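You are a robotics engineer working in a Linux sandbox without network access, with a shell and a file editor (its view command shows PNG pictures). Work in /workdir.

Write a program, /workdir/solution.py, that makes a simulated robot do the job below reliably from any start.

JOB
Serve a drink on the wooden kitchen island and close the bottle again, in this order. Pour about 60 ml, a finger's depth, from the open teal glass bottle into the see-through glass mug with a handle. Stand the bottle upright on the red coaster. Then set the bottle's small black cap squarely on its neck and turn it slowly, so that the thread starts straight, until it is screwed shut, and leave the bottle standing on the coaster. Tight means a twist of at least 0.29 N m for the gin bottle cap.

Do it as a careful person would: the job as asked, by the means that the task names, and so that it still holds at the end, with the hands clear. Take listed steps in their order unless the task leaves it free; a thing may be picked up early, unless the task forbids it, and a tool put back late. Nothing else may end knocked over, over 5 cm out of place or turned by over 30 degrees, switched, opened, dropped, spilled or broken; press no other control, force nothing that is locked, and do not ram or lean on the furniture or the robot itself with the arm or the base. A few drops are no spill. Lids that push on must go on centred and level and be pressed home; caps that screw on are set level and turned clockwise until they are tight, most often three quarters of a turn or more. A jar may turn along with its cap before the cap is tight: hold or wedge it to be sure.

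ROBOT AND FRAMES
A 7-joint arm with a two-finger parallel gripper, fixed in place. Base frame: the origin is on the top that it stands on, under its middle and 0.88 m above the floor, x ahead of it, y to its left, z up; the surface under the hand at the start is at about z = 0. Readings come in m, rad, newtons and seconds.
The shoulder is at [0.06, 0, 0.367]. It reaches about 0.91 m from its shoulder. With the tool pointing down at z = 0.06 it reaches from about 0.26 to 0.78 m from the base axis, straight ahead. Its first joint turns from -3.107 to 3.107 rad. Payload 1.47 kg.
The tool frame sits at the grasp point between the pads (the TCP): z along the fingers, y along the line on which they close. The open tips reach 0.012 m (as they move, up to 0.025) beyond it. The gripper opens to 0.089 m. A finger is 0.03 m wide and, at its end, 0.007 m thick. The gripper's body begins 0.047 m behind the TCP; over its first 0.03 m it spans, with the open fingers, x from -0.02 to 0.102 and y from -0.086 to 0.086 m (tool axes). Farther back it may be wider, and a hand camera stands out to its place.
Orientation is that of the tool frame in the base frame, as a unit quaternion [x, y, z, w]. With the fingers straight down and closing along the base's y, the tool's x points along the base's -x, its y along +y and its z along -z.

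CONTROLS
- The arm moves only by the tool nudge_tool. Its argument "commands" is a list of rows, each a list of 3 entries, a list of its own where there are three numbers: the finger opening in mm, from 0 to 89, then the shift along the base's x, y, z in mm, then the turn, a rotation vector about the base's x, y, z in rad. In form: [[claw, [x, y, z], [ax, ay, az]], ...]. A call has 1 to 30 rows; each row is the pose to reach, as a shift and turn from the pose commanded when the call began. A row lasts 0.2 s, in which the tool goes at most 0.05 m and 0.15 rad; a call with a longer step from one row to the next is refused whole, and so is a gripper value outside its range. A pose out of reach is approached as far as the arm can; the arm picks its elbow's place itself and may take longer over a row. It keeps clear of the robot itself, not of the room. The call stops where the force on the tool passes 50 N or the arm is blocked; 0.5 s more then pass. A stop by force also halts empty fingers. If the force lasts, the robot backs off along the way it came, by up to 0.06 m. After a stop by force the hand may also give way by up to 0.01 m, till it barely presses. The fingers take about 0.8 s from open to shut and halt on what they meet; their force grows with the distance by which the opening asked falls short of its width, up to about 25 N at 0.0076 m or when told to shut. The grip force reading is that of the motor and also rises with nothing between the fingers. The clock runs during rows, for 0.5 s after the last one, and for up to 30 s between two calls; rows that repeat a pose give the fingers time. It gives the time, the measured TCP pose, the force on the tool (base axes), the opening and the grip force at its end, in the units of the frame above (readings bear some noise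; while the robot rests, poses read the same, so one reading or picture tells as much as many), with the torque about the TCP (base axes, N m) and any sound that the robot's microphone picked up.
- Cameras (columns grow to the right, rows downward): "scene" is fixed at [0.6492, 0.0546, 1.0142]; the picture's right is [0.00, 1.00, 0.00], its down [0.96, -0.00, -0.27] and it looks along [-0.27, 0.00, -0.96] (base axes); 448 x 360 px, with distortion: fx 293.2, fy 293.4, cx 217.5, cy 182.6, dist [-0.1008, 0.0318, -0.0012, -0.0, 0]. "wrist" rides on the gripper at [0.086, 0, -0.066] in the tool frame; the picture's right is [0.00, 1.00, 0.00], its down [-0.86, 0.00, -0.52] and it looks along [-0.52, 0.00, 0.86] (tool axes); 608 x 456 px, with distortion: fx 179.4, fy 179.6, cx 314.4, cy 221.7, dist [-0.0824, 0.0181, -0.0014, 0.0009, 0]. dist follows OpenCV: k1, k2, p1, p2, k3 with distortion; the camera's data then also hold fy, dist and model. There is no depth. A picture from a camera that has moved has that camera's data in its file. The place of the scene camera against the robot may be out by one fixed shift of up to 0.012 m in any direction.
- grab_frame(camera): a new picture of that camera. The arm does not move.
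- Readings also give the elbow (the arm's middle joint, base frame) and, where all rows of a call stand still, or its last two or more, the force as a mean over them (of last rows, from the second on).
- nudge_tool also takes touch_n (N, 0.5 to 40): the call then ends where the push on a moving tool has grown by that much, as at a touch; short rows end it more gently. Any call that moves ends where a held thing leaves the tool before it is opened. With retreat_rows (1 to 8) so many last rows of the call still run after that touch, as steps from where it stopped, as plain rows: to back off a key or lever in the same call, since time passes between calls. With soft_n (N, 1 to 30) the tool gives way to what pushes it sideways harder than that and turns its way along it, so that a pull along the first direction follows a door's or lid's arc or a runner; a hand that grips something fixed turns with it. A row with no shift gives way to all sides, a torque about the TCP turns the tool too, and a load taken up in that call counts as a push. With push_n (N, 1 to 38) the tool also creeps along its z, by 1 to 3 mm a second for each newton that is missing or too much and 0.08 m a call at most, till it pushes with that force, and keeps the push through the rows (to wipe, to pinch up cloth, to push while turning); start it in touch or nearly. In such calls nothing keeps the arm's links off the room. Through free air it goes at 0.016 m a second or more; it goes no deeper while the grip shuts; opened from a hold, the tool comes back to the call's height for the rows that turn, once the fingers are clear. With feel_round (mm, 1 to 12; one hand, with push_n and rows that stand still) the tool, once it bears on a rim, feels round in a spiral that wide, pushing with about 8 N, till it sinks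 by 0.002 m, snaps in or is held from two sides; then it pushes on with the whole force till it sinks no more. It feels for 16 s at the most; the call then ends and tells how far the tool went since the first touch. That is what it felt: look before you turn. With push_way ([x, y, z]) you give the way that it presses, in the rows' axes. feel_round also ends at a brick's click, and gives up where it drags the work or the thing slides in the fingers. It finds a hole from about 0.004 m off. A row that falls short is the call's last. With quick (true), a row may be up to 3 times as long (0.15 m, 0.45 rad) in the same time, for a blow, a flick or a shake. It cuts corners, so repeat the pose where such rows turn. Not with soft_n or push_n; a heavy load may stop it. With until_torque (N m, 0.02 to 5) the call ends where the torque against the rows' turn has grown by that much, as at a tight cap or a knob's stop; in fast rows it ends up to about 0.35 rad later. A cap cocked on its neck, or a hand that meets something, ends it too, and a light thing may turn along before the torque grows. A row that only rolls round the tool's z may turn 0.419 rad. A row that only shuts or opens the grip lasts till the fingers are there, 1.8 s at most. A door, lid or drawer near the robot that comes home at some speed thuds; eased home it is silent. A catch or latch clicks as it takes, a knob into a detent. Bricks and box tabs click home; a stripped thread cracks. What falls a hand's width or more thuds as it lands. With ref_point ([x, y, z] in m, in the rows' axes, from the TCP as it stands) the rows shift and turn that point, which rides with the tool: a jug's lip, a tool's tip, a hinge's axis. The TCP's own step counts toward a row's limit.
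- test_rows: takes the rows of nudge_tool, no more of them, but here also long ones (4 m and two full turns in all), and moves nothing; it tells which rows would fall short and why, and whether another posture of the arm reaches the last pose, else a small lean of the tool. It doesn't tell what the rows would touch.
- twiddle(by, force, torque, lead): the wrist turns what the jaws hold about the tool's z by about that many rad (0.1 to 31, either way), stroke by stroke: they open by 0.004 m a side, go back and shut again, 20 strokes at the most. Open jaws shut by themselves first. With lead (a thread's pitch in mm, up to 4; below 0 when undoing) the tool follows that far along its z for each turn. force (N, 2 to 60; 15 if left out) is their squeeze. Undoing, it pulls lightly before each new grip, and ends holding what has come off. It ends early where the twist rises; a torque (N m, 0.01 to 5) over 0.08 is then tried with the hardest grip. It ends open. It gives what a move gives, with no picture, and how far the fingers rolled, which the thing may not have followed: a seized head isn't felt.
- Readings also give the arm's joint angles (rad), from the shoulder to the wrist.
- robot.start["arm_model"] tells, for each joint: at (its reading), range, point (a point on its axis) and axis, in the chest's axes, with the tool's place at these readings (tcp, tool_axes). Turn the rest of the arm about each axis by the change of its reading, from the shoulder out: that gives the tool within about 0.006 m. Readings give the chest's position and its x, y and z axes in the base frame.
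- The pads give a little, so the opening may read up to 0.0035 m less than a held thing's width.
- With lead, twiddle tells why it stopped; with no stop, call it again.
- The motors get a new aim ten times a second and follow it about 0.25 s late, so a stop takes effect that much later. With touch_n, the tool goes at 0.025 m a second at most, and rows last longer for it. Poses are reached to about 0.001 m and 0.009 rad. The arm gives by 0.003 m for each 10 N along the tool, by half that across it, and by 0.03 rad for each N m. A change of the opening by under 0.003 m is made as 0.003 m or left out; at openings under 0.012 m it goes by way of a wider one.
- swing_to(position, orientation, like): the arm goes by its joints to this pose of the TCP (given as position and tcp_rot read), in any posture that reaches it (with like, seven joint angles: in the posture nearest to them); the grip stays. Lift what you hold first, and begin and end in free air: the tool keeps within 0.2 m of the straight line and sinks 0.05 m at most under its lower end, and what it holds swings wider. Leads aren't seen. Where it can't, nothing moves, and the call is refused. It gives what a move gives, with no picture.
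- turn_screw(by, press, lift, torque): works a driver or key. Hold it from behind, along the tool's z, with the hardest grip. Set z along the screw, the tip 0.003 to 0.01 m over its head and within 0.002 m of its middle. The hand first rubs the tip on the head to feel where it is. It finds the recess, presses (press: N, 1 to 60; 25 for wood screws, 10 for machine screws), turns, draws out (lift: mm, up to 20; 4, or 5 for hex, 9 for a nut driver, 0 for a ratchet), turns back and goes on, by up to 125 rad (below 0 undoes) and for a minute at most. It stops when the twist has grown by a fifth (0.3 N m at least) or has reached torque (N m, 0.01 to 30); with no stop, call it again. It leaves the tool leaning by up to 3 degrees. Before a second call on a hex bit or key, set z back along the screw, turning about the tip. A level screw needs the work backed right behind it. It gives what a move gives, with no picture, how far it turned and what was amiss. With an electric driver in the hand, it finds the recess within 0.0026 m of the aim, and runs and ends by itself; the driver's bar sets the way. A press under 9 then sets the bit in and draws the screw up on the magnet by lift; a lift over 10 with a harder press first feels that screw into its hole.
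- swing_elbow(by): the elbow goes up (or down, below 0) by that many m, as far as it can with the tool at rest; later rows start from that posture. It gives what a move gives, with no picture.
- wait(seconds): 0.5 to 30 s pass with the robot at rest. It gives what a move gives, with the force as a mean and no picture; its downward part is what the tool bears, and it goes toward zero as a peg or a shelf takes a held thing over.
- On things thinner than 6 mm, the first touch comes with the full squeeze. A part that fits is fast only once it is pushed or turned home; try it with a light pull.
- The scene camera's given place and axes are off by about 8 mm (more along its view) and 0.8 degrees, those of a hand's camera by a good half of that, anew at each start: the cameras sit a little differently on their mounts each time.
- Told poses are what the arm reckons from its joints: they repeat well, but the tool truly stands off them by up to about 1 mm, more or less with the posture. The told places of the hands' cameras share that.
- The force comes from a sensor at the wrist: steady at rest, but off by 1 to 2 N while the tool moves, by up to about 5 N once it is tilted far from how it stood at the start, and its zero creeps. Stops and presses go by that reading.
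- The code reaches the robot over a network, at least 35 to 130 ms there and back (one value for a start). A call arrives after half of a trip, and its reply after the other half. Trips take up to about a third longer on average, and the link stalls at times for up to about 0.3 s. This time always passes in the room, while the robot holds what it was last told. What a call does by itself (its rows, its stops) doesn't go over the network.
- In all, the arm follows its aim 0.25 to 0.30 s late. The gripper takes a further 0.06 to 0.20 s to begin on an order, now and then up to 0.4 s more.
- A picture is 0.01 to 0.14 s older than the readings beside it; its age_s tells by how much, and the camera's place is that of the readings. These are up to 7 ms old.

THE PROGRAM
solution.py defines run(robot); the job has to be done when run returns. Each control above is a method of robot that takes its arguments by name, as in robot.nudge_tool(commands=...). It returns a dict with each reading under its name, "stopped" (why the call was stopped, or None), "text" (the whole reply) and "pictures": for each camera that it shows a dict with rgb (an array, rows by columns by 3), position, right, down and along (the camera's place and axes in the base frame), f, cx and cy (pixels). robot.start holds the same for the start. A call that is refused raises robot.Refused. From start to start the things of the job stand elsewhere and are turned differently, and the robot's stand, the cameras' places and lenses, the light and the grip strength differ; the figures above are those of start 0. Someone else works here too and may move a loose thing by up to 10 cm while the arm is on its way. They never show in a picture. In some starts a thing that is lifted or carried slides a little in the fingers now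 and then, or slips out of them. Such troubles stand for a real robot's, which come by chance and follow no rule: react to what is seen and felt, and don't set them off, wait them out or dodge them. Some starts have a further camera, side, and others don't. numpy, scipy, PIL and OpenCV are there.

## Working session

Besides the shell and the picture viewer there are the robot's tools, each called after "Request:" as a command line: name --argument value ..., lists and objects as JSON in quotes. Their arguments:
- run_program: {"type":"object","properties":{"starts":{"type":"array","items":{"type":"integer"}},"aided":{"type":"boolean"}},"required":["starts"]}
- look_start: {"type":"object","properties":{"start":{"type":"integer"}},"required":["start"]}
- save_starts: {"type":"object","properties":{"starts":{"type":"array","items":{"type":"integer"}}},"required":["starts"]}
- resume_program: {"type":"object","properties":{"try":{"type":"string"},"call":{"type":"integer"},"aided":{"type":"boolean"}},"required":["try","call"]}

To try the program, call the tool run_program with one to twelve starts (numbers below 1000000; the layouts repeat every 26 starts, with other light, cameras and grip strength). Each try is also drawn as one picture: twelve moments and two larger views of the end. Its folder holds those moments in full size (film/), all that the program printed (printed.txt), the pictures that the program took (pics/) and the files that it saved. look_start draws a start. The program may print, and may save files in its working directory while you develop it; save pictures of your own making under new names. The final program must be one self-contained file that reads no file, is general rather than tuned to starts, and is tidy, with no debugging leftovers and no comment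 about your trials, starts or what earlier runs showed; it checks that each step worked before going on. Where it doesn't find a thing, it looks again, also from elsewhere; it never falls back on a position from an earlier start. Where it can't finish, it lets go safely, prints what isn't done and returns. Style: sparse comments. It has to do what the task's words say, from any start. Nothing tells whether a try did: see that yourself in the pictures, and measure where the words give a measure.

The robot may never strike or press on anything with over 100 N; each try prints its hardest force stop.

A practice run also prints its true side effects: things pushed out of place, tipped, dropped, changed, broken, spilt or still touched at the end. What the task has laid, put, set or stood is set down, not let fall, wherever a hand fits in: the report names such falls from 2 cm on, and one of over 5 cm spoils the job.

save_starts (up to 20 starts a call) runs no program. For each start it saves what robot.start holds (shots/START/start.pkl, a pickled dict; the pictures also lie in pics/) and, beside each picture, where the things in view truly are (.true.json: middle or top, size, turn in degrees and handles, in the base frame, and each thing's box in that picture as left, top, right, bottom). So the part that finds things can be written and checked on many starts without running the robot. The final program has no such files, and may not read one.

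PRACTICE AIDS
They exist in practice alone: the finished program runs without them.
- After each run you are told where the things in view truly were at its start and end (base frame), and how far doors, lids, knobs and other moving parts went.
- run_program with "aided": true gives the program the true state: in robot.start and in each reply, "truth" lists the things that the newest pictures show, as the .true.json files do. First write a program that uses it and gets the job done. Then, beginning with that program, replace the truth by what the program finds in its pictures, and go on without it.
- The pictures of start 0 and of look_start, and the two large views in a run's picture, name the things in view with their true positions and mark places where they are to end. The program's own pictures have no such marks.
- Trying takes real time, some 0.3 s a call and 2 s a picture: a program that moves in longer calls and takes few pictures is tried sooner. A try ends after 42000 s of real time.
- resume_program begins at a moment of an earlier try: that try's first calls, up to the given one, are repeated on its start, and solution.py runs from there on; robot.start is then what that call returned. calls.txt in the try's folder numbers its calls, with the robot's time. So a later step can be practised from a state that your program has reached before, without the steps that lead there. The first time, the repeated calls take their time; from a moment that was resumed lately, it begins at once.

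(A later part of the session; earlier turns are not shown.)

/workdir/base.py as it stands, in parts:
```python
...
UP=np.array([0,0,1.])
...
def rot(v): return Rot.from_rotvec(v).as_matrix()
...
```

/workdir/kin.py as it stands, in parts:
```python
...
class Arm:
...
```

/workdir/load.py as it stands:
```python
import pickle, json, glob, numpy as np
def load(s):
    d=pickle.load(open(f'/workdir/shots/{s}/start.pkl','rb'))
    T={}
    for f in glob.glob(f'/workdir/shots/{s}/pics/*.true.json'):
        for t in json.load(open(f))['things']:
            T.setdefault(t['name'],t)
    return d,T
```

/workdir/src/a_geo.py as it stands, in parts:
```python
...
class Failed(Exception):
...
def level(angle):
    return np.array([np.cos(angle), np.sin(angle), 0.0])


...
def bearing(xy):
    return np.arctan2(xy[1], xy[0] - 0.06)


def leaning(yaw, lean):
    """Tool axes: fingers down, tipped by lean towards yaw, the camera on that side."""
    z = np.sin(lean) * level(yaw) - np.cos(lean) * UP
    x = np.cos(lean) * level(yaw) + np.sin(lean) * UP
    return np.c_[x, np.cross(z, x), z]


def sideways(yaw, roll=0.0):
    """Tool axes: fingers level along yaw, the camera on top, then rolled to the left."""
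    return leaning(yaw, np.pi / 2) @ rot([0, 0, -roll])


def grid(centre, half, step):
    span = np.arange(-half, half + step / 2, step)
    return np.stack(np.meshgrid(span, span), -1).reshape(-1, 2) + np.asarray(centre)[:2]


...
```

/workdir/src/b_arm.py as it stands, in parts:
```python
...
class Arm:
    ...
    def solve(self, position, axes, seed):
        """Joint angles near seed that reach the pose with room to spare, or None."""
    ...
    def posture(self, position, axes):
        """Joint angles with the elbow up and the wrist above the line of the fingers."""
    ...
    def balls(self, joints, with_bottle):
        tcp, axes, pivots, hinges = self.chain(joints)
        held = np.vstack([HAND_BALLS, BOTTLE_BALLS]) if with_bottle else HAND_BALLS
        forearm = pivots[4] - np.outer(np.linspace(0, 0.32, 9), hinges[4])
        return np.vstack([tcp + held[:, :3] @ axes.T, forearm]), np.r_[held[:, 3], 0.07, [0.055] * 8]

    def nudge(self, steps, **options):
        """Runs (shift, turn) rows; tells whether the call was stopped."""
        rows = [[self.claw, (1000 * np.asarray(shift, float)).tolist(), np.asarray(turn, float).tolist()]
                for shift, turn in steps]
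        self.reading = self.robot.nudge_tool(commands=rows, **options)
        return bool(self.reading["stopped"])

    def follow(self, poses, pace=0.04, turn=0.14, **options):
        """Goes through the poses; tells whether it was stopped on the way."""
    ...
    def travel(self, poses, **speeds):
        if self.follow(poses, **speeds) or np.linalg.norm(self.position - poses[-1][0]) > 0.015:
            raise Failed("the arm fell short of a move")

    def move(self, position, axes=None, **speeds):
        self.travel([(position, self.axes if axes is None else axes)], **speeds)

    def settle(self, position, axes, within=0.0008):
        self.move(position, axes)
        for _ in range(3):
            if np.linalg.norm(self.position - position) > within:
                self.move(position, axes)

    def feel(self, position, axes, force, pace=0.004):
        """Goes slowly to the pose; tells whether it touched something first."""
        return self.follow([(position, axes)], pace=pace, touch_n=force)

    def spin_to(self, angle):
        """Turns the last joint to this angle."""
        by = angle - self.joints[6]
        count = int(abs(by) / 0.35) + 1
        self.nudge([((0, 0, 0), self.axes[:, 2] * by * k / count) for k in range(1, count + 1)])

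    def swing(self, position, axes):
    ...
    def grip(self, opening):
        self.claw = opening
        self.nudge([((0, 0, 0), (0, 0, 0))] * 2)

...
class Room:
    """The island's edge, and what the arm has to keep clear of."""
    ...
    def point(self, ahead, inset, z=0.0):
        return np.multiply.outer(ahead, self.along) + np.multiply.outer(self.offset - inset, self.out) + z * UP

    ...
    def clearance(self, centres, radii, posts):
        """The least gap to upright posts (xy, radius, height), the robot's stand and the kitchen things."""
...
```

```bash
cd /workdir && cat > src/d_job.py <<'E'

RING_Z, NECK_TOP, NECK_RADIUS = 0.216, 0.243, 0.0145
COASTER_Z = 0.006
GRASP_Z, CARRY_Z, HIGH_Z = 0.118, 0.25, 0.36
DRINK_N = 0.57
TIGHT_NM = 0.33


class Job:
    def __init__(self, robot):
        self.arm = Arm(robot)
        self.eyes = Eyes(self.arm)
        self.room = None
        self.place = {}
        self.holding = None

    def posts(self, *names):
        sizes = {"bottle": [(0.045, 0.19), (0.02, 0.255)], "mug": [(0.07, 0.1)]}
        return [(self.place[name], *size) for name in names for size in sizes[name]]

    def choose(self, options, posts, with_bottle=False):
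        """Of (cost, choice, poses) options, the choice whose poses suit the arm best."""
        best = (np.inf, None)
        for cost, choice, poses in sorted(options, key=lambda option: option[0]):
            extra = 0
            for pose in poses:
                joints = self.arm.posture(*pose) if cost + extra < best[0] else None
                gap = -1 if joints is None else self.room.clearance(*self.arm.balls(joints, with_bottle), posts)
                if gap < 0:
                    break
                strain = max(0, abs(joints[6]) - 2.8) + abs(joints[2]) + max(0, 1.2 - joints[3]) / 2
                extra = max(extra, 3 * strain + 40 * max(0, 0.04 - gap))
            else:
                best = min(best, (cost + extra, choice), key=lambda pair: pair[0])
        if best[1] is None:
            raise Failed("there is no free way for the arm")
        return best[1]

    def side_way(self, spot):
        """The yaw from which to hold a bottle standing at spot, and how far to draw back from it."""
        options = []
        for yaw in np.arange(-2.6, 0.05, 0.1) + self.room.yaw:
            for back in (0.17, 0.11):
                poses = [(at(spot, z) - by * level(yaw), sideways(yaw))
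                         for by, z in ((0, GRASP_Z), (back, GRASP_Z), (back, HIGH_Z))]
                options.append((0.5 * abs(yaw - self.room.yaw + 1.3) + 15 * (0.17 - back), (yaw, back), poses))
        return self.choose(options, self.posts("mug"))

    def rise(self):
        position = self.arm.position
        if position[2] < HIGH_Z - 0.02:
            reach = np.hypot(position[0] - 0.06, position[1])
            self.arm.follow([(at(position, HIGH_Z) - max(0, reach - 0.7) * level(bearing(position)), self.arm.axes)])

    def overhead(self, spot, z=0.4):
        """Puts the wrist camera above a spot, looking straight down."""
        axes = leaning(self.room.yaw, 0.54)
        position = at(spot, z) - 0.04 * self.room.along
        if self.arm.axes[2, 2] < -0.5 and abs(self.arm.joints[6]) < 1.2 and abs(self.arm.joints[2]) < 0.4:
            self.arm.move(position, axes)
        else:
            self.arm.swing(position, axes)

    def survey(self):
        arm, eyes = self.arm, self.eyes
        self.room = eyes.island()
        views = [eyes.look("wrist")]
        arm.move(at(arm.position, max(0.44, arm.position[2])))
        for share in (0.5, 0.0):
            arm.spin_to(arm.joints[6] * share)
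            views.append(eyes.look("wrist"))
        for ahead in (0.38, 0.66):
            self.overhead(self.room.point(ahead, 0.06))
            views.append(eyes.look("wrist"))
            if ahead < 0.5:
                eyes.look("scene")
        eyes.look("scene")
        for name in ("bottle", "mug", "coaster", "cap"):
            self.place[name] = eyes.truth(name, self.room)

    def refind(self, name, z=0.0):
        """Looks for a thing again; tells how far it is from where it was."""
        was = self.place[name]
        self.eyes.look("wrist", name)
        self.eyes.look("scene", name)
        self.place[name] = self.eyes.truth(name, self.room)
        return np.linalg.norm(self.place[name] - was)

    def take_bottle(self):
        arm = self.arm
        for _ in range(5):
            yaw, back = self.side_way(self.place["bottle"])
            axes, way = sideways(yaw), level(yaw)
            self.rise()
            arm.swing(at(self.place["bottle"], HIGH_Z) - back * way, axes)
            arm.move(at(self.place["bottle"], GRASP_Z) - back * way, axes)
            if self.refind("bottle") > 0.03:
                continue
            arm.settle(at(self.place["bottle"], GRASP_Z) - 0.08 * way, axes, 0.002)
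            if self.refind("bottle") < 0.01:
                grasp = at(self.place["bottle"], GRASP_Z)
                arm.settle(grasp - 0.055 * way, axes)
                arm.feel(grasp, axes, 4, 0.008)
                if np.linalg.norm(arm.position - grasp) < 0.006:
                    arm.grip(0)
                    if 0.076 < arm.width < 0.086:
                        self.holding = "bottle"
                        arm.move(grasp + 0.02 * UP, axes, pace=0.005)
                        self.ring = self.eyes.held_ring()
                        return
                    arm.grip(89)
            arm.move(arm.position - 0.1 * way, axes, pace=0.02)
        raise Failed("the bottle could not be grasped")

    def pour_pose(self, yaw, tilt):
        axes = sideways(yaw, tilt)
        lip = self.ring + [NECK_TOP - RING_Z, -NECK_RADIUS, 0]
        position = at(self.place["mug"], 0.112) - 0.018 * level(yaw + np.pi / 2) - axes @ lip
        position[2] = max(position[2], 0.125 + 0.1 * max(0, 1.3 - tilt))
        return position, axes

    def watch_pose(self, yaw):
        position, axes = self.pour_pose(yaw, 0.9)
        return at(position, 0.22) - 0.11 * level(yaw), axes

    def carry(self, position, yaw, roll):
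        """Takes the bottle level to another pose, turning it about the vertical on the way."""
        start, axes = self.arm.position, self.arm.axes
        yaw0 = yaw + (np.arctan2(axes[1, 2], axes[0, 2]) - yaw + np.pi) % (2 * np.pi) - np.pi
        roll0 = np.arctan2(axes[2, 1], axes[2, 0])
        self.arm.travel([(start + (position - start) * k, sideways(yaw0 + (yaw - yaw0) * k, roll0 + (roll - roll0) * k))
                         for k in np.linspace(0.2, 1, 5)], pace=0.025, turn=0.1)

    def pour_way(self):
        options = [(abs(turn + 2.6), yaw, [self.pour_pose(yaw, 1.3), self.pour_pose(yaw, 1.8), self.watch_pose(yaw)])
                   for turn in np.arange(-3.6, -1.9, 0.1) for yaw in [turn + self.room.yaw]]
        return self.choose(options, [], with_bottle=True)

    def pour(self):
        arm = self.arm
        arm.move(at(arm.position, CARRY_Z), pace=0.02)
        for _ in range(4):
            yaw = self.pour_way()
            self.carry(at(self.watch_pose(yaw)[0], CARRY_Z), yaw, 0.9)
            arm.move(*self.watch_pose(yaw))
            self.ring = self.eyes.held_ring()
            if self.refind("mug") < 0.03:
                break
        arm.move(*self.pour_pose(yaw, 0.9), pace=0.02)
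        self.refind("mug")
        if not SKIP:
            self.meter(yaw)
        position, axes = self.pour_pose(yaw, 0.9)
        arm.travel([(position, axes), (at(position, CARRY_Z), axes)], pace=0.02, turn=0.1)

    def stand_bottle(self):
        arm = self.arm
        for _ in range(4):
            yaw, back = self.side_way(self.place["coaster"])
            axes, way = sideways(yaw), level(yaw)
            self.carry(at(self.place["coaster"], CARRY_Z) - 0.1 * way, yaw, 0)
            if self.refind("coaster") < 0.03:
                break
        self.ring = self.eyes.held_ring()
        target = at(self.place["coaster"], COASTER_Z + RING_Z) - axes @ self.ring
        arm.travel([(at(target, CARRY_Z), axes), (target + 0.015 * UP, axes)], pace=0.02)
        arm.settle(target + 0.012 * UP, axes, 0.002)
        if not arm.feel(target - 0.012 * UP, axes, 5):
            raise Failed("the coaster was not felt")
        arm.grip(89)
        self.holding = None
        arm.move(arm.position - 0.06 * way, axes, pace=0.012)
        arm.move(target - back * way, axes)
        self.refind("bottle", COASTER_Z)
        self.rise()

    def cap_way(self):
        spot, options = self.place["cap"], []
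        for lean in (0.0, 0.2, 0.35, 0.5, 0.65):
            for aside in (0, 0.5, -0.5, 1.0, -1.0, 1.5, -1.5):
                axes = leaning(bearing(spot) + aside, lean)
                poses = [(at(spot, z), axes) for z in (0.03, 0.12, 0.21, 0.31)]
                options.append((2 * lean + 0.3 * abs(aside), (bearing(spot) + aside, lean), poses))
        return self.choose(options, self.posts("mug", "bottle"))

    def take_cap(self):
        arm = self.arm
        self.overhead(self.room.point(0.68, 0.08))
        self.refind("cap")
        for _ in range(5):
            yaw, lean = self.cap_way()
            axes, height = leaning(yaw, lean), 0.026 + 0.008 * lean
            arm.claw = 60
            arm.travel([(at(self.place["cap"], z), axes) for z in (0.31, 0.09)])
            if self.refind("cap") < 0.02:
                arm.settle(at(self.place["cap"], 0.055), axes, 0.0015)
                if not arm.feel(at(self.place["cap"], height), axes, 4):
                    self.refind("cap")
                    cap = axes.T @ (at(self.place["cap"], 0) - arm.position) * [1, 0, 1]
                    arm.grip(0)
                    if 0.03 < arm.width < 0.038:
                        self.holding = "cap"
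                        self.eyes.look("wrist", "held")
                        arm.move(arm.position + 0.02 * UP, axes, pace=0.005)
                        self.eyes.look("wrist", "held")
                        arm.move(at(arm.position, 0.31), axes, pace=0.03)
                        return cap, lean
                    arm.grip(60)
            arm.move(at(arm.position, 0.31), axes)
        raise Failed("the cap could not be grasped")

    def set_cap(self):
        arm = self.arm
        cap, lean = self.take_cap()
        yaw = bearing(self.place["bottle"])
        axes = leaning(yaw, lean)
        rim = COASTER_Z + NECK_TOP
        arm.move(at(self.place["bottle"], 0.31) - 0.04 * level(yaw), axes, pace=0.03)
        arm.settle(at(self.place["bottle"], rim + 0.015) - axes @ cap - 0.035 * level(yaw), axes, 0.002)
        self.refind("bottle", COASTER_Z)
        self.eyes.look("wrist", "held")
        aim = at(self.place["bottle"], rim) - axes @ cap
        guesses = grid(aim, 0.003, 0.00015)
        odds = np.exp(-np.sum((guesses - aim[:2]) ** 2, axis=1) / (2 * 0.0008 ** 2))
        arm.move(aim + 0.008 * UP, axes, pace=0.015)
        for hop in range(40):
            spot = guesses[odds.argmax()]
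            arm.settle(at(spot, aim[2] + 0.004), axes, 0.0005)
            if not arm.feel(arm.position - 0.012 * UP, axes, 2, 0.002):
                break
            odds *= 1 - 0.9 * np.exp(-(np.linalg.norm(guesses - arm.position[:2], axis=1) / 0.0006) ** 4)
            arm.move(arm.position + 0.004 * UP, axes)
        else:
            raise Failed("the cap did not go over the neck")
        print("hops", hop, arm.position - aim)
        arm.feel(arm.position - 0.016 * UP, axes, 3, 0.002)
        print("sunk", arm.position - aim)
        self.place["bottle"] = (arm.position + arm.axes @ cap)[:2]
        arm.grip(55)
        self.holding = None
        arm.move(arm.position + 0.04 * UP, axes, pace=0.015)

    def screw_cap(self):
        arm, spot = self.arm, self.place["bottle"]
        arm.move(at(spot, 0.3), leaning(bearing(spot), 0))
        self.eyes.look("wrist", "capped")
        arm.spin_to(-2.7)
        axes = leaning(np.arctan2(arm.axes[1, 0], arm.axes[0, 0]), 0)
        arm.settle(at(spot, 0.285), axes)
        self.eyes.look("wrist", "capped")
        arm.settle(at(spot, 0.257), axes)
        arm.grip(0)
        if not 0.03 < arm.width < 0.038:
            raise Failed("the cap is not on the neck")
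        arm.nudge([((0, 0, 0), (0, 0, 0))] * 6, push_n=5)
        top = arm.position[2]
        for rate, count in ((0.05, 28), (0.1, 20), (0.1, 16)):
            if arm.nudge([((0, 0, 0), (0, 0, -rate * k)) for k in range(1, count + 1)], push_n=5, until_torque=0.2):
                break
        print("drop", top - arm.position[2])
        arm.grip(89)

    def tighten(self):
        """Presses the palm on the cap, so that the bottle cannot spin, and turns."""
        arm, spot = self.arm, self.place["bottle"]
        arm.spin_to(-1.5)
        axes = leaning(np.arctan2(arm.axes[1, 0], arm.axes[0, 0]), 0)
        arm.settle(at(spot, 0.22), axes)
        zero = arm.torque[2]
        if not arm.feel(at(spot, 0.195), axes, 3, 0.002):
            raise Failed("the cap was not felt")
        print("palm", arm.position)
        out = level(bearing(spot))
        shifted, tipped = np.zeros(3), np.zeros(3)
        for _ in range(5):
            depth = np.clip((37 - arm.force[2]) / 1600, -0.009, 0.009)
            shift = at(spot - arm.position[:2], -depth) - 0.25 * depth * out
            tip = np.cross(arm.axes[:, 2], -UP) + 0.9 * depth * np.cross(UP, out)
            arm.nudge([(shift * k / 3, tip * k / 3) for k in (1, 2, 3)])
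            shifted, tipped = shifted + shift, tipped + tip
        for _ in range(24):
            arm.nudge([((0, 0, 0), rot(tipped) @ -UP * 0.05 * k) for k in (1, 2, 3)])
            if arm.torque[2] - zero > TIGHT_NM:
                break
        tight = arm.torque[2] - zero > TIGHT_NM
        arm.nudge([(-shifted * k / 6, -tipped * k / 6) for k in range(1, 7)])
        arm.move(at(arm.position, 0.32), pace=0.02)
        self.eyes.look("wrist", "end")
        if not tight:
            raise Failed("the cap did not come tight")


def run(robot):
    job = Job(robot)
    try:
        for step in (job.survey, job.take_bottle, job.pour, job.stand_bottle, job.set_cap, job.screw_cap, job.tighten):
            print("==", step.__name__)
            step()
    except (Failed, robot.Refused) as trouble:
        print("Not done:", trouble)
E
cat > src/c_stub.py <<'E'
SKIP = True
import pickle
class Picture:
    def __init__(self, data):
        self.log = np.log(cv2.GaussianBlur(data['rgb'].astype(np.float32), (0, 0), 0.6) + 12)
        self.position = np.array(data['position'], float)
        self.axes = np.array([data['right'], data['down'], data['along']], float).T
        self.focal = np.array([data['f'], data.get('fy', data['f'])])
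        self.centre = np.array([data['cx'], data['cy']])
        self.dist = np.array(data.get('dist', np.zeros(5)), float)
    def pixels(self, points):
        local = (points - self.position) @ self.axes
        depth = np.maximum(local[..., 2], 1e-6)
        x, y = np.clip(local[..., 0] / depth, -4, 4), np.clip(local[..., 1] / depth, -4, 4)
        k1, k2, p1, p2, k3 = self.dist
        r = x * x + y * y
        gain = 1 + r * (k1 + r * (k2 + r * k3))
        return np.stack([x * gain + 2 * p1 * x * y + p2 * (r + 2 * x * x), y * gain + p1 * (r + 2 * y * y) + 2 * p2 * x * y], -1) * self.focal + self.centre
    def sample(self, uv):
        return np.stack([map_coordinates(self.log[...,c],[uv[...,1],uv[...,0]],order=1,cval=np.nan) for c in range(3)],-1)
NAMES=dict(bottle='gin bottle',mug='glass mug',coaster='coaster',cap='gin bottle cap')
class Eyes:
    def __init__(s,arm): s.arm=arm
    def island(s):
        yaw,off=[a.ravel() for a in np.meshgrid(np.arange(-1.2,1.2,0.025),np.arange(0.0,0.36,0.008))]
        u=np.c_[np.cos(yaw),np.sin(yaw),0*yaw][:,None]; n=np.c_[-np.sin(yaw),np.cos(yaw),0*yaw][:,None]
        line=u*np.linspace(0.25,0.9,20)[:,None]+n*off[:,None,None]
        sc=0
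        for data in s.arm.robot.start['pictures'].values():
            P=Picture(data)
            for w in (0.01,0.03):
                st=(P.sample(P.pixels(line-w*n))-P.sample(P.pixels(line+w*n)))@[0,1,-1]
                sc=sc+np.nan_to_num(np.clip(st,-0.2,0.2)).mean(1)
        k=sc.argmax(); return Room(yaw[k],off[k])
    def look(s,cam,tag=''):
        s.arm.robot.tag=tag
        return s.arm.robot.grab_frame(camera=cam)
    def truth(s,name,room):
        t=s.arm.robot.T.get(NAMES[name])
        if t is None: print('no truth',name); return room.point(0.75,0.13)[:2]
        return np.array(t['centre'][:2])
    def held_ring(s):
        s.look('wrist','ring')
        c=s.arm.axes.T@(np.array(s.arm.robot.T['gin bottle']['centre'])-s.arm.position)
        return c*[1,0,1]+[0.216-0.1215,0,0]
E
cat > src/z_log.py <<'E'


import pickle as _pk
class _Logged:
    def __init__(s,robot):
        s.r=robot; s.start=robot.start; s.Refused=robot.Refused; s.T={}; s.meta=[]; s.tag=''; s.last=robot.start; s.n=0; s.shown={}
        s.take(robot.start)
    def take(s,r):
        t=r.get('truth') or []
        if isinstance(t,dict): t=t.get('things',[])
        for a in t: s.T[a['name']]=a
    def __getattr__(s,name):
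        def call(**kw):
            r=getattr(s.r,name)(**kw); s.take(r); s.n+=1
            if name=='grab_frame':
                import sys
                f=sys._getframe(1); st=[]
                while f and len(st)<4: st.append(f.f_code.co_name); f=f.f_back
                s.meta.append(dict(n=s.n,cam=kw['camera'],tag=s.tag,stack=st,reading={k:s.last[k] for k in ('position','tcp_rot','gripper_width','time_s')},truth={k:s.T[k] for k in s.T if k in ('gin bottle','glass mug','coaster','gin bottle cap')}))
                s.tag=''; _pk.dump(s.meta,open('meta.pkl','wb'))
                return r
            if 'position' not in r: return r
            s.last=r; out=''
            for k,n in (('gin bottle','B'),('glass mug','M'),('coaster','C'),('gin bottle cap','K')):
                if k in s.T:
                    a=s.T[k]; v=(tuple(a['centre']),a.get('yaw'),a.get('tilt'))
                    if s.shown.get(k)!=v:
                        s.shown[k]=v; out+=' %s%s y%s t%s'%(n,list(v[0]),v[1],v[2])
                        c=Rotation.from_quat(r['tcp_rot']).as_matrix().T@(np.array(v[0])-r['position'])
                        if np.linalg.norm(c)<0.06: out+=' in%s'%np.round(c*1000).astype(int).tolist()
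            extra={k:v for k,v in r.items() if k not in('stopped','text','time_s','position','tcp_rot','wrist_force','wrist_torque','gripper_width','grasp_force','joint angles','elbow','chest position','chest axes','truth','pictures','mean force') and 'allow' not in k and 'stopped' not in k}
            print(' #%d'%s.n,name[:5],r['time_s'],r['position'],'F',r.get('mean force',r['wrist_force']),'T',r['wrist_torque'],'w',r['gripper_width'],'q',np.round(r['joint angles'],2).tolist(),out,(r['stopped'] or '')[:70],extra or '')
            return r
        return call
_run=run
def run(robot):
    import traceback
    try: _run(_Logged(robot))
    except Exception: traceback.print_exc(file=__import__('sys').stdout)
    print('\n'*2500)
E
cat > t_plan.py <<'E'
for f in ('a_geo','b_arm','c_stub','d_job'): exec(open(f'src/{f}.py').read())
from load import load
import time,sys
np.set_printoptions(precision=2,suppress=True,linewidth=200)
class Rb: pass
CAP={}
def path_check(job,poses,q,posts,wb):
    arm=job.arm; worst=1; q7=0
    for p,R in poses:
        q2=arm.solve(p,R,q)
        if q2 is None: return 'FAIL at %s'%p
        q=q2; worst=min(worst,job.room.clearance(*arm.balls(q,wb),posts)); q7=max(q7,abs(q[6]))
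    return 'gap %.3f q7 %.2f q3 %.2f'%(worst,q7,q[2])
def carry(p0,y0,r0,p1,y1,r1): return [(p0+(p1-p0)*k,sideways(y0+(y1-y0)*k,r0+(r1-r0)*k)) for k in np.linspace(0,1,15)]
for s in range(26):
    d,T=load(s); r=Rb(); r.start=d; job=Job(r); job.room=job.eyes.island(); t0=time.time()
    for k in ('bottle','mug','coaster'): job.place[k]=np.array(T[NAMES[k]]['centre'][:2])
    job.ring=np.array([0.098,0,0]); Y=job.room.yaw
    try:
        y,b=job.side_way(job.place['bottle']); yp=job.pour_way(); yc,bc=job.side_way(job.place['coaster'])
        p0=at(job.place['bottle'],0.25); p1=at(job.watch_pose(yp)[0],0.25); p2=at(job.pour_pose(yp,0.9)[0],0.25); p3=at(job.place['coaster'],0.25)-0.1*level(yc)
        c1=path_check(job,carry(p0,y,0,p1,yp,0.9),job.arm.posture(p0,sideways(y)),[],True)
        c2=path_check(job,carry(p2,yp,0.9,p3,yc,0),job.arm.posture(p2,sideways(yp,0.9)),[],True)
        job.place['bottle']=job.place['coaster']; job.place['cap']=job.room.point(0.77,0.13)[:2]
        cw=job.cap_way()
        print(s,'grasp %.1f %.2f pour %.1f place %.1f %.2f'%(y-Y,b,yp-Y,yc-Y,bc),'|',c1,'|',c2,'| cap',np.array([cw[0]-bearing(job.place['cap']),cw[1]]),'%.1fs'%(time.time()-t0))
    except Failed as e: print(s,'failed',e)
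E
python3 t_plan.py
```

```text
0 failed there is no free way for the arm
1 grasp -1.3 0.17 pour -2.7 place -1.2 0.17 | FAIL at [0.42 0.17 0.25] | gap 0.072 q7 2.56 q3 -0.15 | cap [0.  0.2] 0.1s
2 grasp -1.2 0.17 pour -2.5 place -1.5 0.17 | FAIL at [0.41 0.2  0.25] | gap 0.060 q7 2.48 q3 -0.28 | cap [0.  0.2] 0.1s
3 grasp -1.2 0.17 pour -2.7 place -1.2 0.17 | FAIL at [0.41 0.2  0.25] | gap 0.066 q7 2.54 q3 -0.21 | cap [0.  0.2] 0.1s
4 failed there is no free way for the arm
5 grasp -1.2 0.17 pour -3.0 place -1.4 0.17 | gap 0.042 q7 2.51 q3 0.03 | gap 0.077 q7 2.57 q3 -0.10 | cap [0.  0.2] 0.1s
6 grasp -1.0 0.17 pour -3.3 place -1.4 0.17 | FAIL at [0.51 0.15 0.25] | gap 0.090 q7 2.58 q3 -0.20 | cap [0.  0.2] 0.1s
7 grasp -1.2 0.17 pour -2.8 place -1.6 0.17 | gap 0.072 q7 2.51 q3 0.09 | gap 0.068 q7 2.56 q3 -0.26 | cap [0.  0.2] 0.1s
8 grasp -1.1 0.17 pour -2.9 place -1.3 0.17 | FAIL at [0.48 0.11 0.25] | gap 0.091 q7 2.56 q3 -0.09 | cap [0.  0.2] 0.1s
9 grasp -1.3 0.17 pour -2.6 place -1.2 0.17 | gap 0.023 q7 2.49 q3 0.13 | gap 0.072 q7 2.56 q3 -0.13 | cap [0.  0.2] 0.1s
10 grasp -1.1 0.17 pour -3.1 place -1.5 0.17 | FAIL at [0.47 0.13 0.25] | gap 0.081 q7 2.57 q3 -0.21 | cap [0.  0.2] 0.1s
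11 grasp -0.8 0.17 pour -2.6 place -1.4 0.17 | FAIL at [0.55 0.19 0.25] | gap 0.060 q7 2.52 q3 -0.30 | cap [0.  0.2] 0.1s
12 grasp -1.4 0.17 pour -2.4 place -1.7 0.17 | gap 0.103 q7 2.60 q3 0.08 | gap 0.062 q7 2.48 q3 -0.32 | cap [0.  0.2] 0.3s
13 grasp -1.2 0.17 pour -2.6 place -1.5 0.17 | FAIL at [0.4  0.2  0.25] | gap 0.060 q7 2.52 q3 -0.31 | cap [0.  0.2] 0.1s
14 failed there is no free way for the arm
15 grasp -1.2 0.17 pour -2.6 place -2.0 0.17 | gap 0.103 q7 2.50 q3 0.17 | gap 0.049 q7 2.56 q3 -0.39 | cap [0.   0.35] 0.2s
16 grasp -1.0 0.17 pour -3.1 place -1.3 0.17 | FAIL at [0.54 0.15 0.25] | gap 0.075 q7 2.45 q3 -0.28 | cap [-1.    0.35] 0.1s
17 grasp -1.2 0.17 pour -3.1 place -2.0 0.17 | FAIL at [0.45 0.12 0.25] | gap 0.080 q7 2.55 q3 -0.31 | cap [0.  0.2] 0.1s
18 grasp -1.2 0.17 pour -3.0 place -1.4 0.17 | FAIL at [0.51 0.11 0.25] | gap 0.084 q7 2.54 q3 -0.34 | cap [-0.5  0.2] 0.1s
19 grasp -1.2 0.17 pour -2.6 place -2.4 0.11 | FAIL at [0.42 0.2  0.25] | gap 0.062 q7 2.48 q3 -0.49 | cap [0.  0.2] 0.2s
20 grasp -0.7 0.17 pour -2.9 place -1.5 0.17 | gap 0.026 q7 2.42 q3 0.24 | gap 0.048 q7 2.62 q3 -0.05 | cap [0.   0.35] 0.3s
21 grasp -0.8 0.17 pour -3.1 place -1.4 0.17 | FAIL at [0.58 0.11 0.25] | gap 0.064 q7 2.58 q3 -0.14 | cap [-0.5  0.2] 0.1s
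22 grasp -1.3 0.17 pour -2.8 place -1.4 0.17 | gap 0.010 q7 2.48 q3 0.10 | gap 0.076 q7 2.57 q3 -0.09 | cap [0.  0.2] 0.1s
23 grasp -1.2 0.17 pour -3.5 place -1.4 0.17 | FAIL at [0.41 0.39 0.25] | gap 0.072 q7 2.60 q3 -0.03 | cap [0.   0.35] 0.1s
24 grasp -1.0 0.17 pour -2.5 place -1.7 0.11 | gap 0.103 q7 2.49 q3 0.10 | gap 0.087 q7 2.45 q3 -0.22 | cap [0.  0.2] 0.2s
25 grasp -1.1 0.17 pour -2.4 place -1.6 0.17 | gap 0.103 q7 2.51 q3 0.11 | gap 0.057 q7 2.45 q3 -0.29 | cap [0.  0.2] 0.2s
```

```bash
cd /workdir && ls && cat src/a_geo.py src/b_arm.py
```

```text
base.py
cam.py
kin.py
load.py
mont.py
pics
runs
shots
solution.py
src
start0
t_edge.py
t_plan.py
view
"""Pour a drink into the mug, stand the bottle on the coaster and screw its cap on."""
import cv2
import numpy as np
from scipy.ndimage import map_coordinates
from scipy.optimize import least_squares
from scipy.spatial.transform import Rotation

UP = np.array([0.0, 0.0, 1.0])


class Failed(Exception):
    pass


def rot(vector):
    return Rotation.from_rotvec(vector).as_matrix()


def rotvec(matrix):
    return Rotation.from_matrix(matrix).as_rotvec()


def level(angle):
    return np.array([np.cos(angle), np.sin(angle), 0.0])


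def at(xy, z):
    return np.array([xy[0], xy[1], z])


def bearing(xy):
    return np.arctan2(xy[1], xy[0] - 0.06)


def leaning(yaw, lean):
    """Tool axes: fingers down, tipped by lean towards yaw, the camera on that side."""
    z = np.sin(lean) * level(yaw) - np.cos(lean) * UP
    x = np.cos(lean) * level(yaw) + np.sin(lean) * UP
    return np.c_[x, np.cross(z, x), z]


def sideways(yaw, roll=0.0):
    """Tool axes: fingers level along yaw, the camera on top, then rolled to the left."""
    return leaning(yaw, np.pi / 2) @ rot([0, 0, -roll])


def grid(centre, half, step):
    span = np.arange(-half, half + step / 2, step)
    return np.stack(np.meshgrid(span, span), -1).reshape(-1, 2) + np.asarray(centre)[:2]


def circle(count):
    angle = np.arange(count) * 2 * np.pi / count
    return np.c_[np.cos(angle), np.sin(angle), 0 * angle]


# Balls (x, y, z, radius) that cover the hand and a held bottle, in the tool frame.
HAND_BALLS = np.array([
    [0, 0, -0.25, 0.06], [0, 0, -0.20, 0.055], [0, 0, -0.16, 0.05], [0, 0, -0.12, 0.045],
    [0, 0.04, -0.085, 0.04], [0, -0.04, -0.085, 0.04], [0, 0.06, -0.04, 0.025],
    [0, -0.06, -0.04, 0.025], [0.075, 0, -0.07, 0.035]])
BOTTLE_BALLS = np.array([[x, 0, 0, 0.047] for x in (-0.10, -0.06, -0.02, 0.02)])


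class Arm:
    """The robot's readings and moves, and a model of its joints for planning."""

    def __init__(self, robot):
        self.robot = robot
        self.reading = robot.start
        self.claw = 89
        model = robot.start["arm_model"]
        chest = np.array(robot.start["chest position"])
        self.zero = np.array(model["at"])
        self.range = np.array(model["range"])
        self.pivots = np.array(model["point"]) + chest
        self.hinges = np.array(model["axis"]) / np.linalg.norm(model["axis"], axis=1)[:, None]
        self.tool = np.array(model["tcp"]) + chest, rot(rotvec(np.array(model["tool_axes"]).T))

    position = property(lambda self: np.array(self.reading["position"]))
    axes = property(lambda self: Rotation.from_quat(self.reading["tcp_rot"]).as_matrix())
    joints = property(lambda self: np.array(self.reading["joint angles"]))
    width = property(lambda self: self.reading["gripper_width"])
    force = property(lambda self: np.array(self.reading["wrist_force"]))
    torque = property(lambda self: np.array(self.reading["wrist_torque"]))

    def chain(self, joints):
        turns = rot(self.hinges * (joints - self.zero)[:, None])
        axes, shift, pivots, hinges = np.eye(3), np.zeros(3), [], []
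        for turn, pivot, hinge in zip(turns, self.pivots, self.hinges):
            pivots.append(axes @ pivot + shift)
            hinges.append(axes @ hinge)
            shift = shift + axes @ (pivot - turn @ pivot)
            axes = axes @ turn
        return axes @ self.tool[0] + shift, axes @ self.tool[1], np.array(pivots), np.array(hinges)

    def solve(self, position, axes, seed):
        """Joint angles near seed that reach the pose with room to spare, or None."""
        joints, (low, high) = np.array(seed, float), (self.range + [0.06, -0.06]).T
        for _ in range(40):
            tcp, now, pivots, hinges = self.chain(joints)
            error = np.r_[position - tcp, 0.3 * rotvec(axes @ now.T)]
            if np.linalg.norm(error) < 5e-4:
                return joints if np.linalg.norm(pivots[4] - pivots[1]) < 0.635 else None
            jacobian = np.vstack([np.cross(hinges, tcp - pivots).T, 0.3 * hinges.T])
            for _ in range(2):
                step = jacobian.T @ np.linalg.solve(jacobian @ jacobian.T + 1e-4 * np.eye(6), error)
                jacobian[:, (joints >= high) & (step > 0) | (joints <= low) & (step < 0)] = 0
            joints = np.clip(joints + step * min(1, 0.3 / np.abs(step).max()), low, high)
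        return None

    def posture(self, position, axes):
        """Joint angles with the elbow up and the wrist above the line of the fingers."""
        heading = bearing(position - 0.25 * axes[:, 2])
        if axes[2, 2] > -0.4:
            aside = (heading - np.arctan2(axes[1, 2], axes[0, 2]) + 1) % (2 * np.pi) - 1
            roll = np.arctan2(axes[2, 1], axes[2, 0])
            seed = [heading, 0.9, 0, 1.6, 0.9 * (aside - np.pi), 0.8 + 0.5 * aside, 2.8 - roll]
        else:
            spin = (heading - np.arctan2(axes[1, 0], axes[0, 0]) + np.pi) % (2 * np.pi) - np.pi
            seed = [bearing(position), 0.1, 0, 1.9, 0, 1.0, spin]
        return self.solve(position, axes, seed)

    def balls(self, joints, with_bottle):
        tcp, axes, pivots, hinges = self.chain(joints)
        held = np.vstack([HAND_BALLS, BOTTLE_BALLS]) if with_bottle else HAND_BALLS
        forearm = pivots[4] - np.outer(np.linspace(0, 0.32, 9), hinges[4])
        return np.vstack([tcp + held[:, :3] @ axes.T, forearm]), np.r_[held[:, 3], 0.07, [0.055] * 8]

    def nudge(self, steps, **options):
        """Runs (shift, turn) rows; tells whether the call was stopped."""
        rows = [[self.claw, (1000 * np.asarray(shift, float)).tolist(), np.asarray(turn, float).tolist()]
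                for shift, turn in steps]
        self.reading = self.robot.nudge_tool(commands=rows, **options)
        return bool(self.reading["stopped"])

    def follow(self, poses, pace=0.04, turn=0.14, **options):
        """Goes through the poses; tells whether it was stopped on the way."""
        path, (last, last_axes) = [], (self.position, self.axes)
        for position, axes in poses:
            shift, twist = position - last, rotvec(axes @ last_axes.T)
            count = int(max(np.linalg.norm(shift) / pace, np.linalg.norm(twist) / turn)) + 1
            path += [(last + shift * k / count, rot(twist * k / count) @ last_axes) for k in range(1, count + 1)]
            last, last_axes = position, axes
        origin, size = (self.position, self.axes), min(30, int(2.9 / turn))
        for first in range(0, len(path), size):
            part = path[first:first + size]
            if self.nudge([(p - origin[0], rotvec(a @ origin[1].T)) for p, a in part], **options):
                return True
            origin = part[-1]
        return False

    def travel(self, poses, **speeds):
        if self.follow(poses, **speeds) or np.linalg.norm(self.position - poses[-1][0]) > 0.015:
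            raise Failed("the arm fell short of a move")

    def move(self, position, axes=None, **speeds):
        self.travel([(position, self.axes if axes is None else axes)], **speeds)

    def settle(self, position, axes, within=0.0008):
        self.move(position, axes)
        for _ in range(3):
            if np.linalg.norm(self.position - position) > within:
                self.move(position, axes)

    def feel(self, position, axes, force, pace=0.004):
        """Goes slowly to the pose; tells whether it touched something first."""
        return self.follow([(position, axes)], pace=pace, touch_n=force)

    def spin_to(self, angle):
        """Turns the last joint to this angle."""
        by = angle - self.joints[6]
        count = int(abs(by) / 0.35) + 1
        self.nudge([((0, 0, 0), self.axes[:, 2] * by * k / count) for k in range(1, count + 1)])

    def swing(self, position, axes):
        joints = self.posture(position, axes)
        if joints is None:
            raise Failed("a pose is out of reach")
        self.reading = self.robot.swing_to(position=position.tolist(), like=joints.tolist(),
                                           orientation=Rotation.from_matrix(axes).as_quat().tolist())
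        if np.linalg.norm(self.position - position) > 0.015:
            raise Failed("the arm fell short of a swing")

    def grip(self, opening):
        self.claw = opening
        self.nudge([((0, 0, 0), (0, 0, 0))] * 2)

    def weigh(self, seconds=0.5):
        """The time and the weight that the tool bears."""
        self.reading = self.robot.wait(seconds=seconds)
        return self.reading["time_s"], -self.reading["mean force"][2]


class Room:
    """The island's edge, and what the arm has to keep clear of."""

    def __init__(self, yaw, offset):
        self.yaw, self.offset = yaw, offset
        self.along, self.out = level(yaw), level(yaw + np.pi / 2)

    def point(self, ahead, inset, z=0.0):
        return np.multiply.outer(ahead, self.along) + np.multiply.outer(self.offset - inset, self.out) + z * UP

    def inset(self, points):
        return self.offset - points[..., :2] @ self.out[:2]

    def clearance(self, centres, radii, posts):
        """The least gap to upright posts (xy, radius, height), the robot's stand and the kitchen things."""
        z, inset = centres[:, 2], self.inset(centres)
        gaps = [np.linalg.norm(np.maximum(centres - [0.14, 0.23, 0.11], 0), axis=1)]
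        for start, height in ((0.0, 0.0), (0.26, 0.14), (0.40, 0.42)):
            gaps.append(np.hypot(np.maximum(start - inset, 0), np.maximum(z - height, 0)))
        for xy, radius, height in posts + [((0.03, 0), 0.11, 0.45), ((-0.1, 0.18), 0.04, 1.0)]:
            aside = np.linalg.norm(centres[:, :2] - xy, axis=1) - radius
            gaps.append(np.hypot(np.maximum(aside, 0), np.maximum(z - height, 0)))
        return (np.array(gaps) - radii).min()
```

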